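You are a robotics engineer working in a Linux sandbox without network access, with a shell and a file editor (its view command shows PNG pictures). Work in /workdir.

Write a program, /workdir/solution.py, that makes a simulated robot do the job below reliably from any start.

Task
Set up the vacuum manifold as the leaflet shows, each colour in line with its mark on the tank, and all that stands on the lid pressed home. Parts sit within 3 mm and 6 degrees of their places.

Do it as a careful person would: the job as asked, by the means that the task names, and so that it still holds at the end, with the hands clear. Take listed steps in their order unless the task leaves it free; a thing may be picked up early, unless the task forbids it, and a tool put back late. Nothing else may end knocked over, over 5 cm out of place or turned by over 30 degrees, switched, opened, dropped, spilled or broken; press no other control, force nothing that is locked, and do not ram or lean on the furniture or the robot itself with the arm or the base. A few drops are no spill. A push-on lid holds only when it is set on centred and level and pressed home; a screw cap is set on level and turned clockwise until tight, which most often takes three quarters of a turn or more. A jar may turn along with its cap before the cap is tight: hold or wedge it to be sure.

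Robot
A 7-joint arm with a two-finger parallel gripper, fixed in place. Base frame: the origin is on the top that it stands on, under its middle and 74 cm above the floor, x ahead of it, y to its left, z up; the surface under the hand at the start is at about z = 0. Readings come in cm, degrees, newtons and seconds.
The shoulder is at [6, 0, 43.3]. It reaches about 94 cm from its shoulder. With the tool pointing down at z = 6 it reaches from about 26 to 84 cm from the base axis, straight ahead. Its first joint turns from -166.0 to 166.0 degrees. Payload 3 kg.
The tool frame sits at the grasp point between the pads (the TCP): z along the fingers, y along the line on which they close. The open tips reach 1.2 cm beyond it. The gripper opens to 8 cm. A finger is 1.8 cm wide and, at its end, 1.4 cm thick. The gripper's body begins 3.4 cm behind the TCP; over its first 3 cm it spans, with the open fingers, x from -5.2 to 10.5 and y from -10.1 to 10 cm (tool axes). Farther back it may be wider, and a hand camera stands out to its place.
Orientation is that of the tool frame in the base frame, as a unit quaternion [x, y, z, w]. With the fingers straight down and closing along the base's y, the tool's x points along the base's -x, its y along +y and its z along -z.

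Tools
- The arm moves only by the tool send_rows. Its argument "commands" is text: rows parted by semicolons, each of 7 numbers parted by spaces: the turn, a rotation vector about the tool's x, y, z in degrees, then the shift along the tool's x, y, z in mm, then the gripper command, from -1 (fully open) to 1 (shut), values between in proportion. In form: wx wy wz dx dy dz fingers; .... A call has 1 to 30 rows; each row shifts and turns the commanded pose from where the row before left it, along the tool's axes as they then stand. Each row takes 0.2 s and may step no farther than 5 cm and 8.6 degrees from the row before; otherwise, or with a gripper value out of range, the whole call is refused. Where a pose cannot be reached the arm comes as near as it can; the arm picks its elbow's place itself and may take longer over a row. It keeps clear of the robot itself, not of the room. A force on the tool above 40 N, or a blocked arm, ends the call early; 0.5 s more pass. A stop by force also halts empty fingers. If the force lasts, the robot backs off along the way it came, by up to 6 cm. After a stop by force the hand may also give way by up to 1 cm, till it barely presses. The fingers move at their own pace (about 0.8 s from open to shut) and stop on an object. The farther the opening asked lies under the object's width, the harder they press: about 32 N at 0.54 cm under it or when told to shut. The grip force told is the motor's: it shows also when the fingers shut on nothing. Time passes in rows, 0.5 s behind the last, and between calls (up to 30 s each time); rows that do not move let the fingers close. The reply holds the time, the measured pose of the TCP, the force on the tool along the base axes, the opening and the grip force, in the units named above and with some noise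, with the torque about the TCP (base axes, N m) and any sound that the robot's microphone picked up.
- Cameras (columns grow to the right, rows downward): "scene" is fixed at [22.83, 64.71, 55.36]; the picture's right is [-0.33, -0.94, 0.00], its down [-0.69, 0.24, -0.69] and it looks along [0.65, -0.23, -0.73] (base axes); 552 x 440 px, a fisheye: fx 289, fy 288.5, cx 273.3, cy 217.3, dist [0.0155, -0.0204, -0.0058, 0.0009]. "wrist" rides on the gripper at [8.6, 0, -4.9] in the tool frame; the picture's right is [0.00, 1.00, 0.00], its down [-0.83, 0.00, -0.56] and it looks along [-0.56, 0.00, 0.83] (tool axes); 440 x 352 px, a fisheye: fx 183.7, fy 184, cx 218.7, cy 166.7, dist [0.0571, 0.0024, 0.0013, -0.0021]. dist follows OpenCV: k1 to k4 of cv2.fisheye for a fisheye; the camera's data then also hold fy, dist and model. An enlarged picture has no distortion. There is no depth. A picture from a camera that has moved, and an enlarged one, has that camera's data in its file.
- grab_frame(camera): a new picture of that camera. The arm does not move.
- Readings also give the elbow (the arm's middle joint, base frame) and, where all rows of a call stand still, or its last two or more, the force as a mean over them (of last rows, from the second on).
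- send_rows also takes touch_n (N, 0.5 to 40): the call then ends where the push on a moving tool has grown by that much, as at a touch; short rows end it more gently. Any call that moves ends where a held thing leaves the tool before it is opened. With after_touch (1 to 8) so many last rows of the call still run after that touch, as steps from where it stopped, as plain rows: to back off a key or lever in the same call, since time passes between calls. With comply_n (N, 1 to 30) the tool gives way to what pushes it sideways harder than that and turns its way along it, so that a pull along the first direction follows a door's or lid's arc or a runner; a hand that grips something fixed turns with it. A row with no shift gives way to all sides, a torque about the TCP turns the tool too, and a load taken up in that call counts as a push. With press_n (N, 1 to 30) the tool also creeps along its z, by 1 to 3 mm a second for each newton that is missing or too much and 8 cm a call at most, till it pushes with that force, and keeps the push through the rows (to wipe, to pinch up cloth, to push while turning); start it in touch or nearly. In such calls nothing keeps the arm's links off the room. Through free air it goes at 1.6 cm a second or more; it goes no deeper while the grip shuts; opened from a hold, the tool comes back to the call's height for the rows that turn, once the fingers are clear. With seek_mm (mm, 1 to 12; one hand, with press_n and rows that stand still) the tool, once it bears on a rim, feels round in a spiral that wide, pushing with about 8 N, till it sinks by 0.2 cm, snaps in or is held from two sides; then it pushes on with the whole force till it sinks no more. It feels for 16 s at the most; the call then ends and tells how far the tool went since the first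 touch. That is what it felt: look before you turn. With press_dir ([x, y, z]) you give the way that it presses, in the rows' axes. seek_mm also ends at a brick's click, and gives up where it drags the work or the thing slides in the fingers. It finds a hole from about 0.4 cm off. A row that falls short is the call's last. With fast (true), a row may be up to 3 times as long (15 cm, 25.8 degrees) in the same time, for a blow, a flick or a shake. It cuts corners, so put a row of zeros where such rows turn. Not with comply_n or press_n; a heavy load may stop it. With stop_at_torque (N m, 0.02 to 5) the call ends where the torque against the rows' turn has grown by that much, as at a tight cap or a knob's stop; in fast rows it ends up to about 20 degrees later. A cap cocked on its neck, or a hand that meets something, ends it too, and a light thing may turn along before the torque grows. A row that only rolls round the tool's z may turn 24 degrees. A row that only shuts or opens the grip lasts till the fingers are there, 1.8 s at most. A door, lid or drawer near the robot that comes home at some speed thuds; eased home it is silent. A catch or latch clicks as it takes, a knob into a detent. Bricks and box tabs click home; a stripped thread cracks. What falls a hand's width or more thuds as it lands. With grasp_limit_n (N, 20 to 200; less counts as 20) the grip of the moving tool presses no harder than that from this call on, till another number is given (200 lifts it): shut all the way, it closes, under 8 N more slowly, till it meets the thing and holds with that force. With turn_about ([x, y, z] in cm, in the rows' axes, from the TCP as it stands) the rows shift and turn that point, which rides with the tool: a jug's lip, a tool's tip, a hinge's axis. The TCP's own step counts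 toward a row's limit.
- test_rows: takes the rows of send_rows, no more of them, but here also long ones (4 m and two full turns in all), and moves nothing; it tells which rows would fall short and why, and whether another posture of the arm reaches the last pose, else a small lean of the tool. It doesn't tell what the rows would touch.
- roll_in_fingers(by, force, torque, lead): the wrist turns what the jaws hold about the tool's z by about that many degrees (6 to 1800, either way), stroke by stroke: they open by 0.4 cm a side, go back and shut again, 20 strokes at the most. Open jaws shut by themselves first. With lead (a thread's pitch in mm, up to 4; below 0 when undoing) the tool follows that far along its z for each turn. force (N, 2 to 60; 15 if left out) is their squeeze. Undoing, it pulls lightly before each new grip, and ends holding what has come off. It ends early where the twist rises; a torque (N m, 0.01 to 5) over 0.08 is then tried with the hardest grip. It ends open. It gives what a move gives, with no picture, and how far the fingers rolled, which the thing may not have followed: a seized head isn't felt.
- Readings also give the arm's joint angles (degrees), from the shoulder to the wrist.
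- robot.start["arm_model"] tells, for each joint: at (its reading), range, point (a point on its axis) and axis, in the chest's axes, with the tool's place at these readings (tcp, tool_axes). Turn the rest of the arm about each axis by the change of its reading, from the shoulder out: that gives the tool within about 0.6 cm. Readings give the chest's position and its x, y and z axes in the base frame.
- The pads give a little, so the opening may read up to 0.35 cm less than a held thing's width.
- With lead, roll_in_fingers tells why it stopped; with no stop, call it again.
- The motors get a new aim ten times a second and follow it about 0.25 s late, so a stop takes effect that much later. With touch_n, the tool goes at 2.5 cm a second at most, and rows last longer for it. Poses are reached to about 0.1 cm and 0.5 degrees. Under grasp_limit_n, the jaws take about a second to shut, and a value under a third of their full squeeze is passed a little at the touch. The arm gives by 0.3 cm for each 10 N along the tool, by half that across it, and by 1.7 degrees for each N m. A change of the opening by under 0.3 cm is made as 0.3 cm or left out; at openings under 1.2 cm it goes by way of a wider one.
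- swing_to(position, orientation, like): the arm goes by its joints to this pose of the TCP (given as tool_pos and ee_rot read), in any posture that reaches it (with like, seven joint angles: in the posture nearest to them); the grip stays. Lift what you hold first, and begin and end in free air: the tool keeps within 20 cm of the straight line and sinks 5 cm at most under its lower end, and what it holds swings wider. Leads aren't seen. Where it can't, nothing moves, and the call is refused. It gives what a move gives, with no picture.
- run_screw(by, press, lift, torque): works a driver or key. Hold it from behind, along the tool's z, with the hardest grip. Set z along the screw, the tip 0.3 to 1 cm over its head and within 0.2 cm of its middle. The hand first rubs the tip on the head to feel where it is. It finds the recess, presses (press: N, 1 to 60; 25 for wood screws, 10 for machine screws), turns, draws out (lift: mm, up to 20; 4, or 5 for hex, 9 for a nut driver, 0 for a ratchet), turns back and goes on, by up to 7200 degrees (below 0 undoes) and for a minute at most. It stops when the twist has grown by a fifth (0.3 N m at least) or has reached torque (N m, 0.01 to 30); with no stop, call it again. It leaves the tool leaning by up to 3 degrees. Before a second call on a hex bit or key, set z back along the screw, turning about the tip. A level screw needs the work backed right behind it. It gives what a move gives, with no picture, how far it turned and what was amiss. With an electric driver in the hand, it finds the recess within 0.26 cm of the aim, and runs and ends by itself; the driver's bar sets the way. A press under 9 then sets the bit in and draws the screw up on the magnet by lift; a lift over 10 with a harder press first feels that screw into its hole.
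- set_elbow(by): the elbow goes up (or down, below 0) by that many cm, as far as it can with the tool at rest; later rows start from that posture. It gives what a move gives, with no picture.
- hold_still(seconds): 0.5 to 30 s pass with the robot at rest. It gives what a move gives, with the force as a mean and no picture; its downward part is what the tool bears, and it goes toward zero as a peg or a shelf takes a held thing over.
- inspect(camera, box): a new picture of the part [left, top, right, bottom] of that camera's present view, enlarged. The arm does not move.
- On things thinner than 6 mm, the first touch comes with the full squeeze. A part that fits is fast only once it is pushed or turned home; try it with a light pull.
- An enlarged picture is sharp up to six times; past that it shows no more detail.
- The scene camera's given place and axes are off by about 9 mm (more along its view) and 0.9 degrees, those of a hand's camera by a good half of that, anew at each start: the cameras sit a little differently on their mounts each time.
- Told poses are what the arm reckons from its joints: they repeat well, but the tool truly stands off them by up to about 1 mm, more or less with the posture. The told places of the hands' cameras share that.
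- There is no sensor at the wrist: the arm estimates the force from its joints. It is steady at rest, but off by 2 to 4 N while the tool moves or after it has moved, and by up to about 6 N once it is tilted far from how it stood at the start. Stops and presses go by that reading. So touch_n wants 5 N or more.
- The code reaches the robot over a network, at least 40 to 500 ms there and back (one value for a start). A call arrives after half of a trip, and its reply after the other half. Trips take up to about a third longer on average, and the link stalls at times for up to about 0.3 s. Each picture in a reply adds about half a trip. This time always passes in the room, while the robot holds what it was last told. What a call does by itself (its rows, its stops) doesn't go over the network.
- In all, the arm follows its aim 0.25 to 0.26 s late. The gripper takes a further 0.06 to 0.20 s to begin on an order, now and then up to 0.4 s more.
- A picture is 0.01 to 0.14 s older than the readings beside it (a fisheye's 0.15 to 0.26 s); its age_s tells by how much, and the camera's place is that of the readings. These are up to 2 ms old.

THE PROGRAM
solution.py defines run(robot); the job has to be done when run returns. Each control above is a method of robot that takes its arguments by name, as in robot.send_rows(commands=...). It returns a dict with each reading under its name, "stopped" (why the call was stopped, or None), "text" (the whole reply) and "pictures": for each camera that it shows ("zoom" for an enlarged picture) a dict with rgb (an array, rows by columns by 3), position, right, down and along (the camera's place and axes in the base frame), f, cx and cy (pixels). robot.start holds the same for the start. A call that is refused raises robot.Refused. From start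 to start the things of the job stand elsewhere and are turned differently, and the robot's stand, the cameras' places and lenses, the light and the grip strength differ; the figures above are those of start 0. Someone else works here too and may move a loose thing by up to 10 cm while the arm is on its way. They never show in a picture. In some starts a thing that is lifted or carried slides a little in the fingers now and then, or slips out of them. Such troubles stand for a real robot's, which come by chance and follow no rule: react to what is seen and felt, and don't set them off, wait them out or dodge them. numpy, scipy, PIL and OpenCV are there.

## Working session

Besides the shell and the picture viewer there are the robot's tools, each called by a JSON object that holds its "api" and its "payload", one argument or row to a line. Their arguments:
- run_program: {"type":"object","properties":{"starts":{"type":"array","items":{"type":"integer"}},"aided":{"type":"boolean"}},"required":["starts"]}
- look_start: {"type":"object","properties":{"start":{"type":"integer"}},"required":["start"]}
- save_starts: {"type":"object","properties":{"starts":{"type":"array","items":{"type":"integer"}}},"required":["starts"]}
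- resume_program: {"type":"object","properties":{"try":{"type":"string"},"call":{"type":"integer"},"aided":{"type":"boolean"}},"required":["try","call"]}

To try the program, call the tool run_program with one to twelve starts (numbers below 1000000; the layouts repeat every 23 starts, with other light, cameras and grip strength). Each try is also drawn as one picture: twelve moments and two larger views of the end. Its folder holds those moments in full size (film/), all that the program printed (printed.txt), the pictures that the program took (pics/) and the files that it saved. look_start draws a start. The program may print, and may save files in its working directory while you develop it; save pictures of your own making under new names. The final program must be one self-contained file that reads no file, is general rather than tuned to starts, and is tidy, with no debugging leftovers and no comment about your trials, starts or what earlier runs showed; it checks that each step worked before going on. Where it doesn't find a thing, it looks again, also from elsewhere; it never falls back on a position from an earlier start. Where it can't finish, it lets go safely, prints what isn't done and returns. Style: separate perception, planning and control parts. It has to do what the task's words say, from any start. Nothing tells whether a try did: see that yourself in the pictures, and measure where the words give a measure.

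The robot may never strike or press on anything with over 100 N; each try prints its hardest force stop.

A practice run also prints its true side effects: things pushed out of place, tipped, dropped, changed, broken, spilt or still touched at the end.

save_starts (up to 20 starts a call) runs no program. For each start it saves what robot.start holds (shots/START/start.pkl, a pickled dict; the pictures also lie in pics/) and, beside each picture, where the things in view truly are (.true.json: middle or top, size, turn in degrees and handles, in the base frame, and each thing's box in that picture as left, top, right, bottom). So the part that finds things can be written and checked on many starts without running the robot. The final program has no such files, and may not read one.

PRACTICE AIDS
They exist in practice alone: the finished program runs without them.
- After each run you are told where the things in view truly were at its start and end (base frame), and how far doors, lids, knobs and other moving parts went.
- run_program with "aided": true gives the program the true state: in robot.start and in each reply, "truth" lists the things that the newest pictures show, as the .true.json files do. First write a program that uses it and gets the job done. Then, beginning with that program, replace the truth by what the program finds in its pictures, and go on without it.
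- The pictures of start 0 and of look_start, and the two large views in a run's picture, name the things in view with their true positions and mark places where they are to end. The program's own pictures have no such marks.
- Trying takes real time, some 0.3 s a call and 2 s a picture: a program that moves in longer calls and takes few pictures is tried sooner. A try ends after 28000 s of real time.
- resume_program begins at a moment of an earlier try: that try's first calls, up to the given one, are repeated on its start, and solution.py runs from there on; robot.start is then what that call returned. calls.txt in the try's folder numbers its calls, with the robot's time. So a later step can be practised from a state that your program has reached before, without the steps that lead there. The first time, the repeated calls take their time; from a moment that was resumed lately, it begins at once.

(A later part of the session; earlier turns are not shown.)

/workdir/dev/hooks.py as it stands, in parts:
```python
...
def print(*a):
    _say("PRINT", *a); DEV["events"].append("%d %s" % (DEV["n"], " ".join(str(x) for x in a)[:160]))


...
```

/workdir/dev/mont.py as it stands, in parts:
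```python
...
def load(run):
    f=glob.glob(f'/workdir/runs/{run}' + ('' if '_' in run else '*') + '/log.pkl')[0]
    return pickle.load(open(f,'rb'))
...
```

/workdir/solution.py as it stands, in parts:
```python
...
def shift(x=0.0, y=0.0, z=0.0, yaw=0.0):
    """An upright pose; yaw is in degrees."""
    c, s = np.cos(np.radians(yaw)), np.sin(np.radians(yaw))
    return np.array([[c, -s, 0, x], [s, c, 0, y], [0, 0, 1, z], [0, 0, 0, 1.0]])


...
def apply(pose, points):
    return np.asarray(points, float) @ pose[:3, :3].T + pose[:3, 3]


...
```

{"api": "run_program", "payload": {
  "starts": [312,313,314,315,316,317,318,319,320,321,322,323]
}}

```text
start 312: the program ran to its end; ended at 707 s after 456 calls; force stops 0; side effects: none; picture: runs/044_start312/film.png
truly, at the start (base frame, cm): manifold tank middle [48.8, 23.9, 4.3], turned -135.0 degrees; vial carrier middle [69.8, 46.3, 3.2], turned -129.0 degrees; manifold lid middle [29.3, 3.2, 1.9], turned -137.0 degrees; red vial middle [49.0, 43.2, 3.3], turned -147.0 degrees; yellow vial middle [57.4, 48.6, 3.3], turned -147.0 degrees; green vial middle [44.8, 40.5, 3.3], turned -147.0 degrees; blue vial middle [53.2, 45.9, 3.3], turned -147.0 degrees; red tap middle [50.0, 50.8, 2.9], turned -147.0 degrees; red cartridge middle [22.5, 17.3, 4.3], turned -145.0 degrees; yellow tap middle [41.6, 45.4, 2.9], turned -147.0 degrees; yellow cartridge middle [30.7, 23.0, 4.3], turned -145.0 degrees; green tap middle [54.2, 53.5, 2.9], turned -147.0 degrees; green cartridge middle [26.6, 20.2, 4.3], turned -145.0 degrees; blue tap middle [45.8, 48.1, 2.9], turned -147.0 degrees; blue cartridge middle [34.8, 25.9, 4.3], turned -145.0 degrees; black stopper middle [31.6, 30.4, 2.3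], turned -145.0 degrees
truly, at the end (base frame, cm): manifold tank middle [48.8, 23.9, 4.3], turned -135.0 degrees; vial carrier middle [49.4, 24.6, 4.4], turned -134.0 degrees; manifold lid middle [49.3, 24.7, 9.9], turned -135.0 degrees; red tap middle [53.9, 29.7, 11.7], turned -133.0 degrees; red cartridge middle [54.1, 29.5, 16.1], turned -134.0 degrees; yellow tap middle [51.7, 27.4, 11.7], turned -135.0 degrees; yellow cartridge middle [51.9, 27.2, 16.1], turned -134.0 degrees; green tap middle [46.6, 22.3, 11.7], turned -135.0 degrees; green cartridge middle [46.8, 22.1, 16.1], turned -134.0 degrees; blue tap middle [44.4, 20.0, 11.7], turned -135.0 degrees; blue cartridge middle [44.6, 19.8, 16.1], turned -109.0 degrees; black stopper middle [56.4, 31.8, 11.1], turned -167.0 degrees; black stopper middle [42.3, 17.5, 11.1], turned 150.0 degrees; vacuum gauge middle [49.3, 24.7, 12.6], turned -134.0 degrees; leaflet middle [67.2, 12.5, 13.3], turned -146.0 degrees; cartridge holder middle [27.1, 23.8, 0.9], turned -145.0 degrees
Trying again, because it slipped out of the fingers.
Trying again, because it slipped out of the fingers.
The manifold is set up.

start 313: the program ran to its end; ended at 907 s after 457 calls; force stops 0; side effects: none; picture: runs/044_start313/film.png
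truly, at the start (base frame, cm): manifold tank middle [33.1, -41.6, 4.3], turned 129.0 degrees; vial carrier middle [50.9, -62.4, 3.2], turned 132.0 degrees; manifold lid middle [6.2, -25.6, 1.9], turned 149.0 degrees; red vial middle [60.3, -50.6, 3.3], turned 151.0 degrees; yellow vial middle [69.0, -55.4, 3.3], turned 151.0 degrees; green vial middle [55.9, -48.1, 3.3], turned 151.0 degrees; blue vial middle [64.7, -53.0, 3.3], turned 151.0 degrees; red tap middle [67.5, -47.9, 2.9], turned 151.0 degrees; red cartridge middle [24.4, -13.1, 4.3], turned 129.0 degrees; yellow tap middle [58.7, -43.1, 2.9], turned 151.0 degrees; yellow cartridge middle [30.6, -20.9, 4.3], turned 129.0 degrees; green tap middle [71.9, -50.4, 2.9], turned 151.0 degrees; green cartridge middle [27.5, -17.0, 4.3], turned 129.0 degrees; blue tap middle [63.1, -45.5, 2.9], turned 151.0 degrees; blue cartridge middle [33.8, -24.8, 4.3], turned 129.0 degrees; vacuum gauge middle [29.6, -10.8, 2.6], turned 129.0 degrees
truly, at the end (base frame, cm): manifold tank middle [33.1, -41.6, 4.3], turned 129.0 degrees; vial carrier middle [33.8, -42.5, 4.4], turned 130.0 degrees; manifold lid middle [32.9, -37.6, 10.5], turned 123.0 degrees; red tap middle [36.9, -43.1, 12.3], turned 123.0 degrees; red cartridge middle [36.7, -43.3, 16.7], turned -102.0 degrees; yellow cartridge middle [34.9, -40.6, 16.7], turned 122.0 degrees; green tap middle [31.2, -34.4, 12.3], turned 124.0 degrees; green cartridge middle [30.9, -34.6, 16.8], turned 127.0 degrees; blue tap middle [29.4, -31.8, 12.3], turned 125.0 degrees; blue cartridge middle [29.2, -32.0, 16.7], turned -123.0 degrees; black stopper middle [27.4, -29.3, 11.7], turned 47.0 degrees; vacuum gauge middle [32.9, -37.6, 13.2], turned 123.0 degrees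; cartridge holder middle [31.2, -17.2, 0.9], turned 129.0 degrees; leaflet middle [24.3, -66.0, 13.3], turned 150.0 degrees
Trying again, because the blue cartridge is not where it was.
Trying again, because the blue cartridge is not where it was.
Trying again, because the lid is not where it was.
The manifold is set up.

start 314: the program ran to its end; ended at 244 s after 126 calls; force stops 0; side effects: none; picture: runs/044_start314/film.png
truly, at the start (base frame, cm): manifold tank middle [19.0, 52.5, 4.3], turned -96.0 degrees; vial carrier middle [18.4, 81.1, 3.2], turned -65.0 degrees; manifold lid middle [20.3, 21.3, 1.9], turned -68.0 degrees; red vial middle [3.5, 64.0, 3.3], turned -63.0 degrees; yellow vial middle [-1.1, 72.9, 3.3], turned -63.0 degrees; green vial middle [5.8, 59.6, 3.3], turned -63.0 degrees; blue vial middle [1.2, 68.5, 3.3], turned -63.0 degrees; red tap middle [-3.9, 65.8, 2.9], turned -63.0 degrees; red cartridge middle [7.0, 32.1, 4.3], turned -74.0 degrees; yellow tap middle [0.6, 56.9, 2.9], turned -63.0 degrees; yellow cartridge middle [4.3, 41.7, 4.3], turned -74.0 degrees; green tap middle [-6.2, 70.3, 2.9], turned -63.0 degrees; green cartridge middle [5.6, 36.9, 4.3], turned -74.0 degrees; blue tap middle [-1.7, 61.4, 2.9], turned -63.0 degrees; blue cartridge middle [2.9, 46.6, 4.3], turned -74.0 degrees; black stopper middle [-2.4, 45.1, 2.3], turned -74.0 degrees
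truly, at the end (base frame, cm): manifold tank middle [19.0, 52.5, 4.3], turned -96.0 degrees; vial carrier middle [19.1, 53.7, 4.4], turned -97.0 degrees; manifold lid middle [12.2, 15.7, 1.9], turned -70.0 degrees; red vial middle [20.0, 60.4, 4.5], turned -156.0 degrees; yellow vial middle [19.6, 57.3, 4.5], turned -142.0 degrees; green vial middle [18.8, 50.1, 4.5], turned -142.0 degrees; blue vial middle [18.4, 46.9, 4.5], turned -142.0 degrees; red tap middle [-3.9, 65.8, 2.9], turned -63.0 degrees; red cartridge middle [7.0, 32.1, 4.3], turned -74.0 degrees; yellow tap middle [0.6, 56.9, 2.9], turned -63.0 degrees; yellow cartridge middle [4.3, 41.7, 4.3], turned -74.0 degrees; green tap middle [-6.2, 70.3, 2.9], turned -63.0 degrees; green cartridge middle [5.6, 36.9, 4.3], turned -74.0 degrees; blue tap middle [-1.7, 61.4, 2.9], turned -63.0 degrees; blue cartridge middle [2.9, 46.6, 4.3], turned -74.0 degrees; black stopper middle [-2.4, 45.1, 2.3], turned -74.0 degrees
Trying again, because the lid is not where it was.
Stopped, because there is no free way to the lid. Not in place: lid, gauge, stopper, stopper, red tap, yellow tap, green tap, blue tap, red cartridge, yellow cartridge, green cartridge, blue cartridge.

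start 315: the program ran to its end; ended at 698 s after 409 calls; force stops 0; side effects: none; picture: runs/044_start315/film.png
truly, at the start (base frame, cm): manifold tank middle [41.3, -36.3, 4.3], turned 136.0 degrees; vial carrier middle [59.3, -59.7, 3.2], turned 137.0 degrees; manifold lid middle [23.7, -14.8, 1.9], turned 133.0 degrees; red vial middle [64.7, -41.9, 3.3], turned 121.0 degrees; yellow vial middle [69.9, -50.5, 3.3], turned 121.0 degrees; green vial middle [62.2, -37.6, 3.3], turned 121.0 degrees; blue vial middle [67.3, -46.2, 3.3], turned 121.0 degrees; red tap middle [72.3, -43.3, 2.9], turned 121.0 degrees; red cartridge middle [32.9, -5.4, 4.3], turned 123.0 degrees; yellow tap middle [67.2, -34.7, 2.9], turned 121.0 degrees; yellow cartridge middle [38.3, -13.9, 4.3], turned 123.0 degrees; green tap middle [74.8, -47.5, 2.9], turned 121.0 degrees; green cartridge middle [35.6, -9.6, 4.3], turned 123.0 degrees; blue tap middle [69.7, -39.0, 2.9], turned 121.0 degrees; blue cartridge middle [41.0, -18.1, 4.3], turned 123.0 degrees; black stopper middle [45.7, -15.1, 2.3], turned 123.0 degrees
truly, at the end (base frame, cm): manifold tank middle [41.3, -36.4, 4.3], turned 136.0 degrees; manifold lid middle [41.9, -37.0, 9.9], turned 136.0 degrees; red tap middle [47.0, -41.5, 11.7], turned 136.0 degrees; red cartridge middle [46.8, -41.7, 16.1], turned 136.0 degrees; yellow tap middle [44.7, -39.3, 11.7], turned 137.0 degrees; yellow cartridge middle [44.5, -39.5, 16.1], turned 136.0 degrees; green tap middle [39.5, -34.3, 11.7], turned 136.0 degrees; green cartridge middle [39.3, -34.5, 16.1], turned 137.0 degrees; blue tap middle [37.2, -32.1, 11.7], turned 137.0 degrees; blue cartridge middle [37.0, -32.3, 16.1], turned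 137.0 degrees; black stopper middle [49.1, -44.0, 11.1], turned 92.0 degrees; black stopper middle [34.7, -30.1, 11.1], turned 61.0 degrees; vacuum gauge middle [41.9, -37.0, 12.6], turned 135.0 degrees; leaflet middle [21.9, -50.9, 13.3], turned 128.0 degrees; cartridge holder middle [39.3, -10.3, 0.9], turned 123.0 degrees
The manifold is set up.

start 316: the program ran to its end; ended at 315 s after 184 calls; force stops 0; side effects: spe gauge on the floor; spe gauge broken; picture: runs/044_start316/film.png
truly, at the start (base frame, cm): manifold tank middle [52.2, -16.2, 4.3], turned -177.0 degrees; vial carrier middle [80.6, -18.3, 3.2], turned 159.0 degrees; manifold lid middle [23.4, -17.9, 1.9], turned -170.0 degrees; red vial middle [75.4, -3.1, 3.3], turned -157.0 degrees; yellow vial middle [84.6, 0.8, 3.3], turned -157.0 degrees; green vial middle [70.8, -5.0, 3.3], turned -157.0 degrees; blue vial middle [80.0, -1.2, 3.3], turned -157.0 degrees; red tap middle [77.8, 4.2, 2.9], turned -157.0 degrees; red cartridge middle [35.3, -4.7, 4.3], turned -160.0 degrees; yellow tap middle [68.6, 0.3, 2.9], turned -157.0 degrees; yellow cartridge middle [44.7, -1.2, 4.3], turned -160.0 degrees; green tap middle [82.4, 6.1, 2.9], turned -157.0 degrees; green cartridge middle [40.0, -3.0, 4.3], turned -160.0 degrees; blue tap middle [73.2, 2.2, 2.9], turned -157.0 degrees; blue cartridge middle [49.4, 0.5, 4.3], turned -160.0 degrees; black stopper middle [47.5, 5.7, 2.3], turned -160.0 degrees
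truly, at the end (base frame, cm): manifold tank middle [52.2, -16.2, 4.3], turned -177.0 degrees; vial carrier middle [53.4, -16.1, 4.4], turned -177.0 degrees; manifold lid middle [53.4, -16.2, 9.9], turned -177.0 degrees; red tap middle [77.8, 4.1, 2.9], turned -157.0 degrees; red cartridge middle [35.3, -4.7, 4.3], turned -160.0 degrees; yellow tap middle [68.6, 0.3, 2.9], turned -157.0 degrees; yellow cartridge middle [44.7, -1.2, 4.3], turned -160.0 degrees; green tap middle [82.4, 6.1, 2.9], turned -157.0 degrees; green cartridge middle [40.0, -3.0, 4.3], turned -160.0 degrees; blue tap middle [73.2, 2.2, 2.9], turned -157.0 degrees; blue cartridge middle [49.4, 0.5, 4.3], turned -160.0 degrees; black stopper middle [47.5, 5.7, 2.3], turned -160.0 degrees; black stopper middle [42.8, 3.9, 2.3], turned -160.0 degrees; leaflet middle [59.3, -39.8, 13.3], turned -172.0 degrees; vial holder middle [76.7, 0.4, 0.9], turned -157.0 degrees
Trying again, because it slipped out of the fingers.
Stopped, because the gauge has fallen and is nowhere to be seen. Not in place: gauge, stopper, stopper, red tap, yellow tap, green tap, blue tap, red cartridge, yellow cartridge, green cartridge, blue cartridge.

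start 317: the program ran to its end; ended at 773 s after 401 calls; force stops 0; side effects: none; picture: runs/044_start317/film.png
truly, at the start (base frame, cm): manifold tank middle [39.9, -37.3, 4.3], turned 130.0 degrees; vial carrier middle [63.2, -58.0, 3.2], turned 133.0 degrees; manifold lid middle [17.0, -21.2, 1.9], turned 133.0 degrees; red vial middle [58.5, -33.7, 3.3], turned 143.0 degrees; yellow vial middle [66.5, -39.7, 3.3], turned 143.0 degrees; green vial middle [54.5, -30.7, 3.3], turned 143.0 degrees; blue vial middle [62.5, -36.7, 3.3], turned 143.0 degrees; red tap middle [66.0, -32.1, 2.9], turned 143.0 degrees; red cartridge middle [38.8, -8.5, 4.3], turned 104.0 degrees; yellow tap middle [58.0, -26.1, 2.9], turned 143.0 degrees; yellow cartridge middle [41.1, -18.2, 4.3], turned 104.0 degrees; green tap middle [70.0, -35.1, 2.9], turned 143.0 degrees; green cartridge middle [40.0, -13.3, 4.3], turned 104.0 degrees; blue tap middle [62.0, -29.1, 2.9], turned 143.0 degrees; blue cartridge middle [42.3, -23.1, 4.3], turned 104.0 degrees; black stopper middle [47.7, -21.8, 2.3], turned 104.0 degrees
truly, at the end (base frame, cm): manifold tank middle [39.9, -37.3, 4.3], turned 130.0 degrees; vial carrier middle [40.6, -38.2, 4.4], turned 130.0 degrees; manifold lid middle [40.4, -38.2, 9.9], turned 129.0 degrees; red tap middle [45.0, -43.3, 11.7], turned 129.0 degrees; red cartridge middle [44.8, -43.4, 16.1], turned 129.0 degrees; yellow tap middle [42.9, -40.8, 11.7], turned 132.0 degrees; yellow cartridge middle [42.7, -41.0, 16.1], turned 132.0 degrees; green tap middle [38.4, -35.2, 11.7], turned 129.0 degrees; green cartridge middle [38.1, -35.4, 16.1], turned 129.0 degrees; blue tap middle [36.3, -32.8, 11.7], turned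 130.0 degrees; blue cartridge middle [36.1, -33.0, 16.1], turned 148.0 degrees; black stopper middle [46.8, -45.9, 11.1], turned 84.0 degrees; black stopper middle [34.1, -30.5, 11.1], turned 54.0 degrees; vacuum gauge middle [40.4, -38.2, 12.6], turned 129.0 degrees; leaflet middle [21.7, -55.1, 13.3], turned 142.0 degrees; cartridge holder middle [43.2, -15.1, 0.9], turned 104.0 degrees
The manifold is set up.

start 318: the program ran to its end; ended at 751 s after 421 calls; force stops 0; side effects: none; picture: runs/044_start318/film.png
truly, at the start (base frame, cm): manifold tank middle [41.2, -32.3, 4.3], turned 134.0 degrees; vial carrier middle [66.4, -50.7, 3.2], turned 132.0 degrees; manifold lid middle [22.3, -9.7, 1.9], turned 135.0 degrees; red vial middle [67.7, -36.5, 3.3], turned 154.0 degrees; yellow vial middle [76.7, -40.9, 3.3], turned 154.0 degrees; green vial middle [63.2, -34.3, 3.3], turned 154.0 degrees; blue vial middle [72.2, -38.7, 3.3], turned 154.0 degrees; red tap middle [74.7, -33.5, 2.9], turned 154.0 degrees; red cartridge middle [31.4, -4.6, 4.3], turned 133.0 degrees; yellow tap middle [65.8, -29.1, 2.9], turned 154.0 degrees; yellow cartridge middle [38.2, -11.8, 4.3], turned 133.0 degrees; green tap middle [79.2, -35.7, 2.9], turned 154.0 degrees; green cartridge middle [34.8, -8.2, 4.3], turned 133.0 degrees; blue tap middle [70.3, -31.3, 2.9], turned 154.0 degrees; blue cartridge middle [41.7, -15.5, 4.3], turned 133.0 degrees; black stopper middle [45.7, -11.7, 2.3], turned 133.0 degrees
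truly, at the end (base frame, cm): manifold tank middle [41.2, -32.3, 4.3], turned 134.0 degrees; vial carrier middle [41.9, -33.0, 4.4], turned 134.0 degrees; manifold lid middle [41.9, -32.9, 9.9], turned 134.0 degrees; red cartridge middle [46.6, -37.8, 16.1], turned 135.0 degrees; yellow cartridge middle [44.4, -35.5, 16.1], turned 134.0 degrees; green tap middle [39.7, -30.1, 11.7], turned 133.0 degrees; green cartridge middle [39.5, -30.3, 16.1], turned 133.0 degrees; blue tap middle [37.5, -27.8, 11.7], turned 134.0 degrees; blue cartridge middle [37.3, -28.0, 16.1], turned 153.0 degrees; black stopper middle [35.0, -25.7, 11.1], turned 58.0 degrees; vacuum gauge middle [41.9, -32.9, 12.6], turned 133.0 degrees; leaflet middle [27.6, -54.9, 13.3], turned 130.0 degrees; cartridge holder middle [38.5, -8.1, 0.9], turned 133.0 degrees
The manifold is set up.

start 319: the program ran to its end; ended at 614 s after 403 calls; force stops 0; side effects: none; picture: runs/044_start319/film.png
truly, at the start (base frame, cm): manifold tank middle [40.5, -35.5, 4.3], turned 135.0 degrees; vial carrier middle [60.6, -59.2, 3.2], turned 156.0 degrees; manifold lid middle [17.3, -17.4, 1.9], turned 146.0 degrees; red vial middle [62.0, -42.1, 3.3], turned 137.0 degrees; yellow vial middle [69.2, -49.0, 3.3], turned 137.0 degrees; green vial middle [58.3, -38.7, 3.3], turned 137.0 degrees; blue vial middle [65.6, -45.5, 3.3], turned 137.0 degrees; red cartridge middle [29.4, -9.3, 4.3], turned 138.0 degrees; yellow tap middle [62.3, -34.5, 2.9], turned 137.0 degrees; yellow cartridge middle [36.9, -15.9, 4.3], turned 138.0 degrees; green cartridge middle [33.1, -12.6, 4.3], turned 138.0 degrees; blue tap middle [65.9, -37.9, 2.9], turned 137.0 degrees; blue cartridge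 middle [40.6, -19.3, 4.3], turned 138.0 degrees; black stopper middle [40.5, -11.8, 2.3], turned 138.0 degrees; vacuum gauge middle [34.2, -6.2, 2.6], turned 138.0 degrees; leaflet middle [25.7, -56.1, 13.3], turned 131.0 degrees
truly, at the end (base frame, cm): manifold tank middle [40.5, -35.5, 4.3], turned 135.0 degrees; vial carrier middle [41.3, -36.2, 4.4], turned 135.0 degrees; manifold lid middle [41.1, -36.3, 9.9], turned 135.0 degrees; red tap middle [46.1, -40.9, 11.7], turned 134.0 degrees; red cartridge middle [45.9, -41.1, 16.1], turned 134.0 degrees; yellow tap middle [43.8, -38.7, 11.7], turned 133.0 degrees; yellow cartridge middle [43.6, -38.9, 16.1], turned 133.0 degrees; green tap middle [38.8, -33.5, 11.7], turned 135.0 degrees; green cartridge middle [38.6, -33.7, 16.1], turned 134.0 degrees; blue tap middle [36.5, -31.3, 11.7], turned 134.0 degrees; blue cartridge middle [36.3, -31.5, 16.1], turned 161.0 degrees; black stopper middle [34.1, -29.2, 11.1], turned 59.0 degrees; vacuum gauge middle [41.1, -36.3, 12.6], turned 134.0 degrees; leaflet middle [25.7, -56.1, 13.3], turned 131.0 degrees; cartridge holder middle [36.8, -12.2, 0.9], turned 138.0 degrees
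The manifold is set up.

start 320: the program ran to its end; ended at 655 s after 427 calls; force stops 1, the hardest at 40 N; side effects: none; picture: runs/044_start320/film.png
truly, at the start (base frame, cm): manifold tank middle [43.8, 32.4, 4.3], turned -143.0 degrees; vial carrier middle [63.4, 51.5, 3.2], turned -142.0 degrees; manifold lid middle [26.5, 7.5, 1.9], turned -115.0 degrees; red vial middle [44.9, 56.3, 3.3], turned -161.0 degrees; yellow vial middle [54.4, 59.5, 3.3], turned -161.0 degrees; green vial middle [40.2, 54.6, 3.3], turned -161.0 degrees; blue vial middle [49.7, 57.9, 3.3], turned -161.0 degrees; red tap middle [47.8, 63.4, 2.9], turned -161.0 degrees; red cartridge middle [13.3, 28.8, 4.3], turned -157.0 degrees; yellow tap middle [38.3, 60.1, 2.9], turned -161.0 degrees; yellow cartridge middle [22.5, 32.7, 4.3], turned -157.0 degrees; green tap middle [52.5, 65.0, 2.9], turned -161.0 degrees; green cartridge middle [17.9, 30.8, 4.3], turned -157.0 degrees; blue tap middle [43.1, 61.7, 2.9], turned -161.0 degrees; blue cartridge middle [27.1, 34.7, 4.3], turned -157.0 degrees; black stopper middle [25.0, 39.7, 2.3], turned -157.0 degrees
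truly, at the end (base frame, cm): manifold tank middle [43.8, 32.4, 4.3], turned -143.0 degrees; vial carrier middle [44.8, 33.1, 4.4], turned -143.0 degrees; manifold lid middle [44.7, 32.9, 9.9], turned -143.0 degrees; red tap middle [50.0, 37.2, 11.7], turned -143.0 degrees; red cartridge middle [50.1, 37.0, 16.1], turned -161.0 degrees; yellow tap middle [47.4, 35.3, 11.7], turned -143.0 degrees; yellow cartridge middle [47.6, 35.1, 16.1], turned -143.0 degrees; green tap middle [41.6, 31.0, 11.7], turned -143.0 degrees; green cartridge middle [41.8, 30.7, 16.1], turned -143.0 degrees; blue tap middle [39.1, 29.0, 11.7], turned -144.0 degrees; blue cartridge middle [39.3, 28.8, 16.1], turned -143.0 degrees; black stopper middle [52.7, 38.9, 11.1], turned 172.0 degrees; black stopper middle [36.7, 26.9, 11.1], turned 138.0 degrees; vacuum gauge middle [44.7, 32.9, 12.6], turned -143.0 degrees; leaflet middle [55.8, 6.9, 13.3], turned -137.0 degrees; cartridge holder middle [19.2, 34.3, 0.9], turned -157.0 degrees
The manifold is set up.

start 321: the program ran to its end; ended at 824 s after 453 calls; force stops 1, the hardest at 40 N; side effects: none; picture: runs/044_start321/film.png
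truly, at the start (base frame, cm): manifold tank middle [39.7, -34.9, 4.3], turned 147.0 degrees; vial carrier middle [57.2, -57.6, 3.2], turned 127.0 degrees; manifold lid middle [14.8, -20.4, 1.9], turned 138.0 degrees; red vial middle [66.3, -45.5, 3.3], turned 165.0 degrees; yellow vial middle [75.9, -48.2, 3.3], turned 165.0 degrees; green vial middle [61.4, -44.2, 3.3], turned 165.0 degrees; blue vial middle [71.1, -46.9, 3.3], turned 165.0 degrees; red tap middle [72.6, -41.3, 2.9], turned 165.0 degrees; red cartridge middle [30.3, -3.3, 4.3], turned 138.0 degrees; yellow tap middle [62.9, -38.7, 2.9], turned 165.0 degrees; yellow cartridge middle [37.8, -10.0, 4.3], turned 138.0 degrees; green tap middle [77.4, -42.6, 2.9], turned 165.0 degrees; green cartridge middle [34.0, -6.7, 4.3], turned 138.0 degrees; blue tap middle [67.8, -40.0, 2.9], turned 165.0 degrees; blue cartridge middle [41.5, -13.4, 4.3], turned 138.0 degrees; black stopper middle [45.1, -9.3, 2.3], turned 138.0 degrees
truly, at the end (base frame, cm): manifold tank middle [39.7, -34.9, 4.3], turned 147.0 degrees; vial carrier middle [40.7, -35.5, 4.4], turned 147.0 degrees; manifold lid middle [40.4, -35.4, 9.9], turned 147.0 degrees; red tap middle [46.3, -38.8, 11.7], turned 147.0 degrees; red cartridge middle [46.2, -39.1, 16.1], turned 148.0 degrees; yellow tap middle [43.6, -37.1, 11.7], turned 149.0 degrees; yellow cartridge middle [43.5, -37.4, 16.1], turned 149.0 degrees; green tap middle [37.6, -33.2, 11.7], turned 148.0 degrees; green cartridge middle [37.4, -33.4, 16.1], turned 147.0 degrees; blue tap middle [34.9, -31.5, 11.7], turned 147.0 degrees; blue cartridge middle [34.7, -31.7, 16.1], turned 147.0 degrees; black stopper middle [48.9, -40.8, 11.1], turned 102.0 degrees;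 black stopper middle [32.0, -30.0, 11.1], turned 70.0 degrees; vacuum gauge middle [40.4, -35.4, 12.6], turned 147.0 degrees; leaflet middle [29.6, -58.2, 13.3], turned 143.0 degrees; cartridge holder middle [37.7, -6.3, 0.9], turned 138.0 degrees
Trying again, because the carrier is not where it was.
Trying again, because the arm was stopped in row 2: the force on the tool passed its limit at 40 N (the readings are from after the stop).
Trying again, because it slipped out of the fingers.
The manifold is set up.

start 322: the program ran to its end; ended at 728 s after 405 calls; force stops 0; side effects: none; picture: runs/044_start322/film.png
truly, at the start (base frame, cm): manifold tank middle [52.8, -19.4, 4.3], turned -165.0 degrees; vial carrier middle [82.7, -25.5, 3.2], turned -178.0 degrees; manifold lid middle [21.1, -21.6, 1.9], turned 151.0 degrees; red vial middle [67.2, -1.8, 3.3], turned 159.0 degrees; yellow vial middle [76.5, -5.4, 3.3], turned 159.0 degrees; green vial middle [62.5, -0.1, 3.3], turned 159.0 degrees; blue vial middle [71.8, -3.6, 3.3], turned 159.0 degrees; red tap middle [73.9, 1.8, 2.9], turned 159.0 degrees; red cartridge middle [28.3, -5.2, 4.3], turned -165.0 degrees; yellow tap middle [64.6, 5.3, 2.9], turned 159.0 degrees; yellow cartridge middle [37.9, -2.6, 4.3], turned -165.0 degrees; green tap middle [78.6, 0.0, 2.9], turned 159.0 degrees; green cartridge middle [33.1, -3.9, 4.3], turned -165.0 degrees; blue tap middle [69.2, 3.6, 2.9], turned 159.0 degrees; blue cartridge middle [42.7, -1.4, 4.3], turned -165.0 degrees; black stopper middle [41.3, 4.0, 2.3], turned -165.0 degrees
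truly, at the end (base frame, cm): manifold tank middle [52.9, -19.4, 4.3], turned -165.0 degrees; vial carrier middle [53.8, -19.2, 4.4], turned -165.0 degrees; manifold lid middle [53.7, -19.0, 9.9], turned -165.0 degrees; red tap middle [60.2, -17.0, 11.7], turned -165.0 degrees; red cartridge middle [60.3, -17.3, 16.1], turned 15.0 degrees; yellow tap middle [57.1, -17.8, 11.7], turned -166.0 degrees; yellow cartridge middle [57.2, -18.1, 16.1], turned -165.0 degrees; green tap middle [50.1, -19.7, 11.7], turned -165.0 degrees; green cartridge middle [50.2, -19.9, 16.1], turned 15.0 degrees; blue tap middle [47.0, -20.5, 11.7], turned -165.0 degrees; blue cartridge middle [47.1, -20.7, 16.1], turned -165.0 degrees; black stopper middle [63.4, -16.5, 11.1], turned 149.0 degrees; black stopper middle [44.0, -21.6, 11.1], turned 119.0 degrees; vacuum gauge middle [53.7, -19.0, 12.6], turned -165.0 degrees; leaflet middle [57.2, -43.2, 13.3], turned 174.0 degrees; cartridge holder middle [34.8, -0.6, 0.9], turned -165.0 degrees
The manifold is set up.

start 323: the program ran to its end; ended at 916 s after 539 calls; force stops 0; side effects: none; picture: runs/044_start323/film.png
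truly, at the start (base frame, cm): manifold tank middle [35.3, -40.5, 4.3], turned 132.0 degrees; vial carrier middle [57.8, -62.8, 3.2], turned 132.0 degrees; manifold lid middle [8.7, -24.1, 1.9], turned 139.0 degrees; red vial middle [54.3, -40.8, 3.3], turned 120.0 degrees; yellow vial middle [59.2, -49.5, 3.3], turned 120.0 degrees; green vial middle [51.8, -36.5, 3.3], turned 120.0 degrees; blue vial middle [56.8, -45.2, 3.3], turned 120.0 degrees; red tap middle [61.8, -42.3, 2.9], turned 120.0 degrees; red cartridge middle [32.7, -17.5, 4.3], turned 124.0 degrees; yellow tap middle [56.9, -33.6, 2.9], turned 120.0 degrees; yellow cartridge middle [38.3, -25.8, 4.3], turned 124.0 degrees; green tap middle [64.3, -46.7, 2.9], turned 120.0 degrees; green cartridge middle [35.5, -21.6, 4.3], turned 124.0 degrees; blue tap middle [59.3, -38.0, 2.9], turned 120.0 degrees; blue cartridge middle [41.1, -29.9, 4.3], turned 124.0 degrees; black stopper middle [45.7, -26.8, 2.3], turned 124.0 degrees
truly, at the end (base frame, cm): manifold tank middle [35.3, -40.6, 4.3], turned 132.0 degrees; manifold lid middle [35.9, -41.2, 9.9], turned 133.0 degrees; red cartridge middle [40.5, -46.2, 16.1], turned 133.0 degrees; yellow cartridge middle [38.3, -43.9, 16.1], turned 158.0 degrees; green tap middle [33.7, -38.4, 11.7], turned 133.0 degrees; green cartridge middle [33.5, -38.6, 16.1], turned 132.0 degrees; blue tap middle [31.5, -36.0, 11.7], turned 133.0 degrees; blue cartridge middle [31.3, -36.2, 16.1], turned -164.0 degrees; black stopper middle [42.7, -48.6, 11.1], turned 87.0 degrees; black stopper middle [29.1, -33.8, 11.1], turned 56.0 degrees; vacuum gauge middle [35.9, -41.2, 12.6], turned 133.0 degrees; leaflet middle [19.5, -59.7, 13.3], turned 135.0 degrees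; cartridge holder middle [39.2, -22.1, 0.9], turned 124.0 degrees; vial holder middle [57.9, -41.6, 0.9], turned 120.0 degrees
Trying again, because it slipped out of the fingers.
Trying again, because the lid is not where it was.
Trying again, because it slipped out of the fingers.
The manifold is set up.
```

```bash
cd /workdir; ls runs/044_start313 runs/044_start313/film; tail -90 runs/044_start313/calls.txt | cut -c1-210
```

```text
runs/044_start313:
calls.txt
film
film.png
pics
printed.txt
solution.py

runs/044_start313/film:
00_0s.png
01_38s.png
02_79s.png
03_108s.png
04_155s.png
05_218s.png
06_300s.png
07_414s.png
08_573s.png
09_675s.png
10_789s.png
11_907s.png
368 720.7 s send_rows
369 723.6 s send_rows
370 725.7 s send_rows
371 727.6 s send_rows
372 728.9 s send_rows
373 730.9 s send_rows
374 734.1 s send_rows
375 739.0 s send_rows
376 739.4 s inspect
377 743.7 s send_rows
378 745.0 s send_rows
379 745.4 s inspect
380 749.1 s send_rows
381 750.6 s send_rows
382 753.7 s send_rows
383 754.0 s inspect
384 754.8 s inspect
385 757.4 s send_rows
386 757.8 s inspect
387 758.4 s inspect
388 760.0 s send_rows
389 762.8 s send_rows
390 764.9 s send_rows
391 766.8 s send_rows
392 768.2 s send_rows
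393 770.3 s send_rows
394 773.4 s send_rows
395 777.3 s send_rows
396 777.6 s inspect
397 781.1 s send_rows
398 782.2 s send_rows
399 784.1 s send_rows
400 788.6 s send_rows
401 789.0 s inspect
402 790.2 s send_rows
403 796.5 s send_rows
404 796.9 s inspect
405 799.9 s send_rows
406 801.5 s swing_to
407 806.0 s send_rows
408 806.3 s inspect
409 809.8 s send_rows
410 810.9 s send_rows
411 812.8 s send_rows
412 815.7 s send_rows
413 816.0 s inspect
414 817.2 s inspect
415 818.2 s inspect
416 819.5 s inspect
417 820.5 s inspect
418 825.0 s send_rows
419 825.4 s inspect
420 826.6 s send_rows
421 833.1 s send_rows
422 833.5 s inspect
423 841.1 s send_rows
424 842.9 s swing_to
425 849.8 s send_rows
426 853.1 s send_rows
427 853.5 s inspect
428 857.8 s send_rows
429 859.2 s send_rows
430 859.6 s inspect
431 863.1 s send_rows
432 864.4 s send_rows
433 869.5 s send_rows
434 869.9 s inspect
435 871.9 s swing_to
436 874.6 s send_rows
437 875.0 s grab_frame
438 876.5 s inspect
439 877.0 s inspect
440 877.6 s inspect
441 880.9 s send_rows
442 881.3 s grab_frame
443 883.0 s inspect
444 886.8 s send_rows
445 887.1 s inspect
446 887.8 s inspect
447 890.4 s send_rows
448 890.8 s inspect
449 891.5 s inspect
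450 893.1 s send_rows
451 895.7 s send_rows
452 897.5 s send_rows
453 899.6 s send_rows
454 901.5 s send_rows
455 903.0 s send_rows
456 905.1 s send_rows
457 907.2 s send_rows
```

View /workdir/runs/044_start313/film.png

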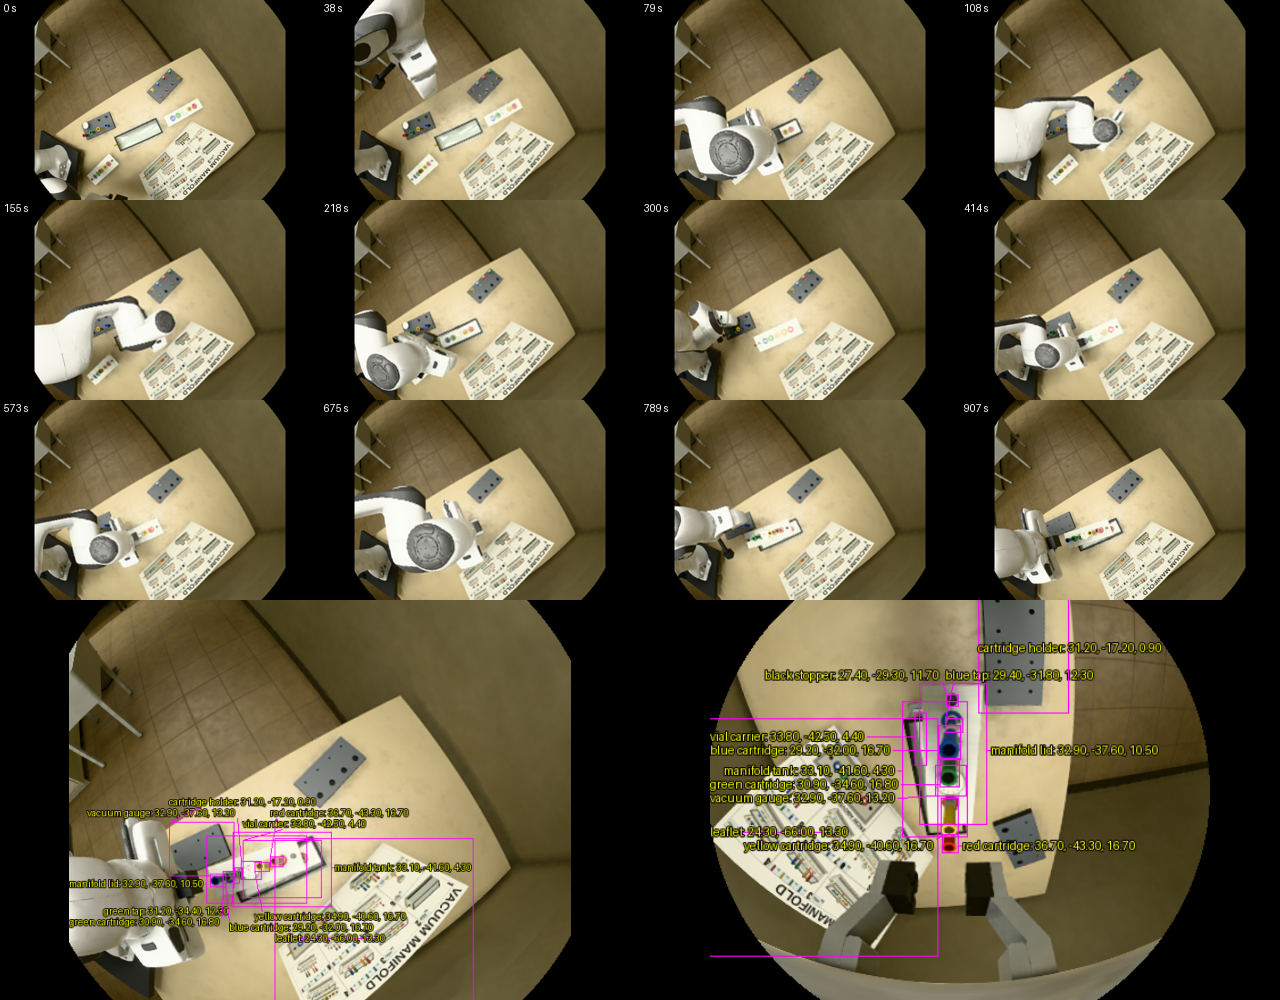

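```bash
cd /workdir; cat dev/sheet.py; ls runs/044_start313/pics | grep png | tail -42 | tr '\n' ' '; sed -n 330,368p runs/044_start313/calls.txt | tr '\n' ';'
```

```text
import sys, cv2, numpy as np
run, names, cols, size = sys.argv[1], sys.argv[2].split(), int(sys.argv[3]), int(sys.argv[4])
import glob
ims=[]
for n in names:
    f=glob.glob('/workdir/runs/%s/pics/%s_*.png'%(run,n))[0]
    im=cv2.imread(f); s=size/max(im.shape[:2]); im=cv2.resize(im,None,fx=s,fy=s,interpolation=cv2.INTER_AREA)
    c=np.zeros((size,size,3),np.uint8); c[:im.shape[0],:im.shape[1]]=im
    cv2.putText(c,n,(4,16),0,0.55,(0,255,255),1); ims.append(c)
while len(ims)%cols: ims.append(np.zeros_like(ims[0]))
cv2.imwrite('/workdir/v/a.png',np.vstack([np.hstack(ims[i:i+cols]) for i in range(0,len(ims),cols)]))
382_zoom.png 385_zoom.png 391_zoom.png 392_zoom.png 394_zoom.png 395_zoom.png 405_zoom.png 408_zoom.png 413_zoom.png 414_zoom.png 416_zoom.png 417_zoom.png 426_zoom.png 429_zoom.png 434_zoom.png 435_zoom.png 437_zoom.png 438_zoom.png 447_zoom.png 453_zoom.png 456_zoom.png 460_zoom.png 465_zoom.png 466_zoom.png 467_zoom.png 468_zoom.png 469_zoom.png 471_zoom.png 475_zoom.png 480_zoom.png 483_zoom.png 487_zoom.png 490_wrist.png 491_zoom.png 492_zoom.png 494_zoom.png 496_wrist.png 497_zoom.png 499_zoom.png 500_zoom.png 502_zoom.png 503_zoom.png 330 632.3 s send_rows;331 639.1 s send_rows;332 646.0 s send_rows;333 647.9 s send_rows;334 648.2 s inspect;335 654.6 s send_rows;336 655.9 s send_rows;337 656.2 s inspect;338 660.5 s send_rows;339 662.1 s send_rows;340 669.0 s send_rows;341 675.1 s send_rows;342 675.4 s inspect;343 676.1 s inspect;344 678.6 s send_rows;345 679.0 s inspect;346 679.7 s inspect;347 681.2 s send_rows;348 684.3 s send_rows;349 686.4 s send_rows;350 688.2 s send_rows;351 689.5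 s send_rows;352 691.6 s send_rows;353 694.6 s send_rows;354 696.1 s swing_to;355 700.1 s send_rows;356 700.5 s inspect;357 704.9 s send_rows;358 706.3 s send_rows;359 706.7 s inspect;360 710.1 s send_rows;361 711.4 s send_rows;362 714.5 s send_rows;363 714.9 s inspect;364 715.5 s inspect;365 718.0 s send_rows;366 718.4 s inspect;367 719.0 s inspect;368 720.7 s send_rows;
```

```bash
cd /workdir; python3 dev/sheet.py 044_start313 "426 429 434 435 437 438 447 453 456 460 465 471 475 480 483 487 491 497 499 502" 5 300
```

```text
(no output)
```

View /workdir/v/a.png

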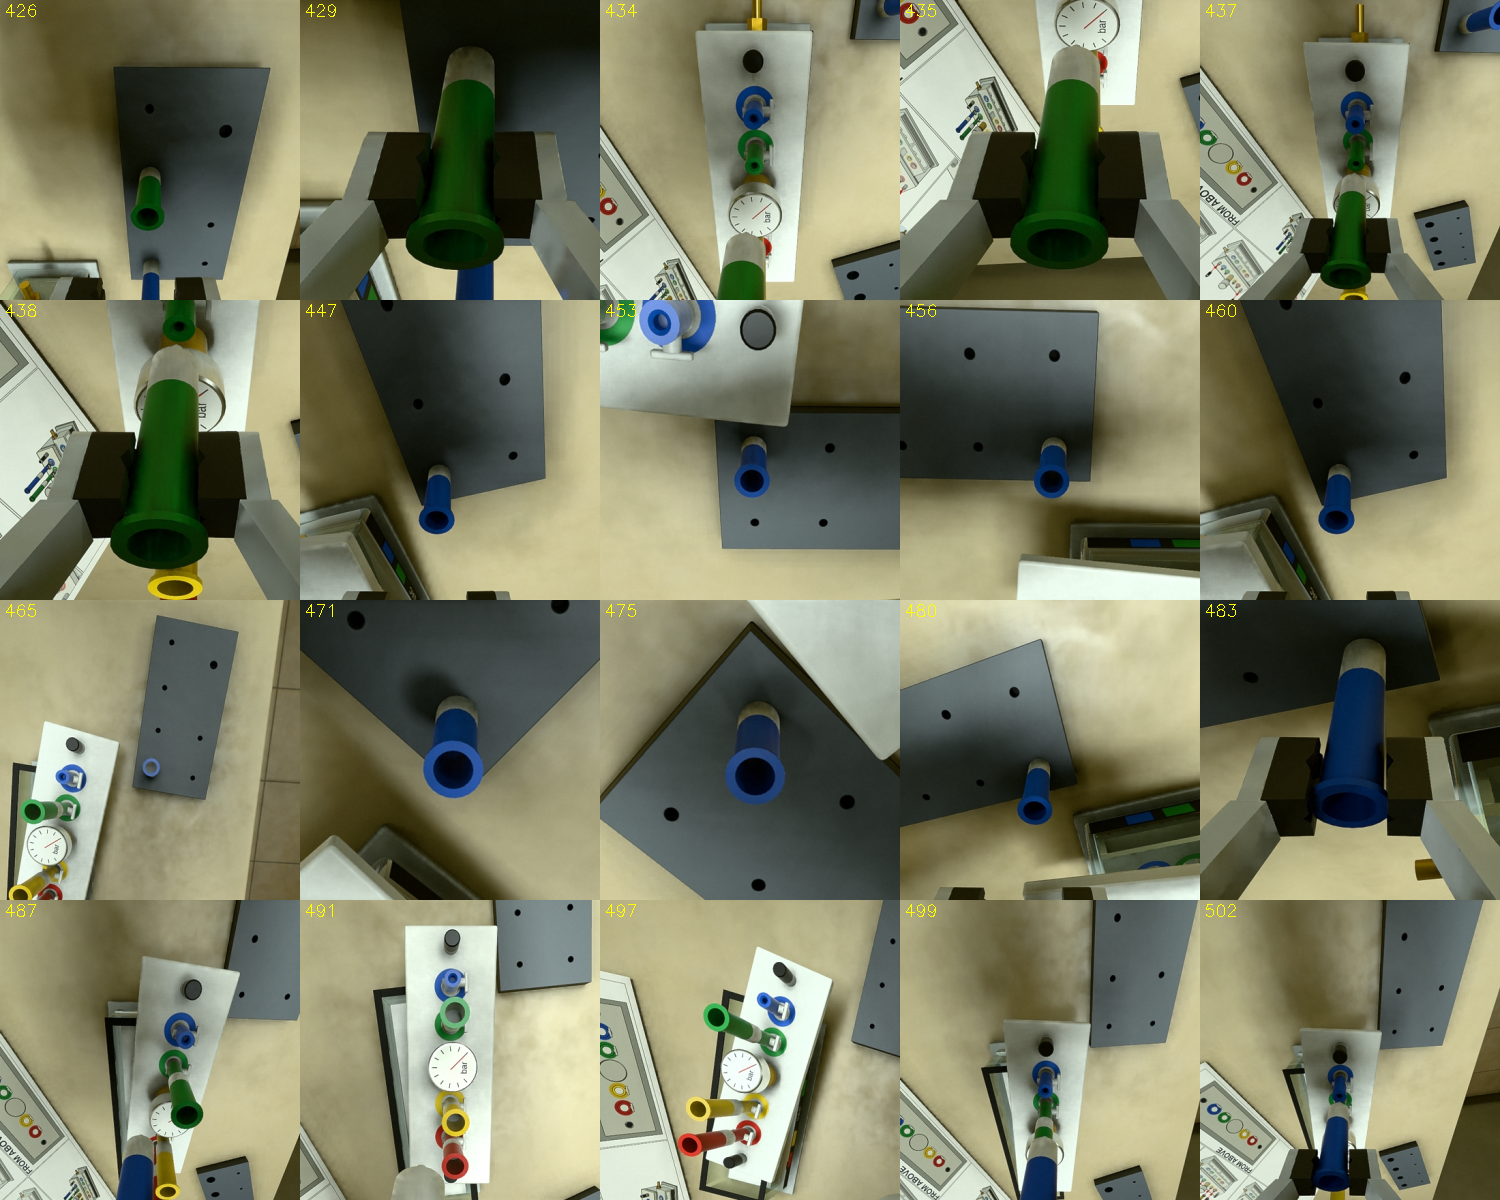

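```bash
cd /workdir; cat > dev/ovl.py <<'E'
import sys, json, cv2, numpy as np
exec(open('/workdir/solution.py').read())
def proj(d, P):
    P=np.asarray(P,float)-np.array(d['position']); x,y,z=P@np.array(d['right']),P@np.array(d['down']),P@np.array(d['along'])
    return np.c_[d['f']*x/z+d['cx'], d['f']*y/z+d['cy']]
run=sys.argv[1]; ims=[]
for n in sys.argv[2].split():
    f='/workdir/runs/%s/pics/%s_zoom'%(run,n); d=json.load(open(f+'.json')); im=cv2.imread(f+'.png')
    for pose,col in ((shift(33.8,-42.5,9.9,129),(0,0,255)),(shift(32.9,-37.6,10.5,123),(255,0,0))):
        c=apply(pose,[[-12.5,-4,0],[12.5,-4,0],[12.5,4,0],[-12.5,4,0]])
        cv2.polylines(im,[proj(d,c).astype(np.int32)],True,col,2)
    print(n,d['position'],d['along'])
    ims.append(cv2.resize(im,(600,600)))
cv2.imwrite('/workdir/v/a.png',np.hstack(ims))
E
python3 dev/ovl.py 044_start313 "437 447 460"; grep -n "LID\b.*=\|HAND_BODY\|HAND_NECK" -A2 src/b_models.py | head -30
```

```text
437 [26.18, -33.44, 25.94] [0.318, -0.3879, -0.8651]
447 [30.14, -16.96, 18.65] [0.2348, -0.5125, -0.8259]
460 [30.3, -17.0, 18.59] [0.2277, -0.5139, -0.8271]
23:LID = Kind("lid", SOCKET_TOP, LID_SPIGOT, 3.3, 0.01, 2.44, 7, 0.18, False, True)
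24-GAUGE = Kind("gauge", 3.7, 1.1, 3.2, 0.0, 3.95, 7, 0.4, True, True)
25-STOPPER = Kind("stopper", 2.5, 0.8, 2.5, 0.01, 1.26, 7, 0.3, True, False)
--
43:HAND_BODY = [Block.box(0, 0, 2.1, 10.3, -11.5, -3.4), Block.box(-4.2, 0, 1.1, 2.0, -8.8, -4.4),
44-             Block(nudge([9.45, 0, -6.6, 0, -34, 0]), [1.7, 2.0, 1.3])]
45:HAND_NECK = Block.post(0, 0, 5.2, -26.0, -11.5)
46-BEHIND_TANK = Block.box(-3, 26, 21, 10, 0, 27)  # where the leaflet stands, in the tank's frame
47-
```

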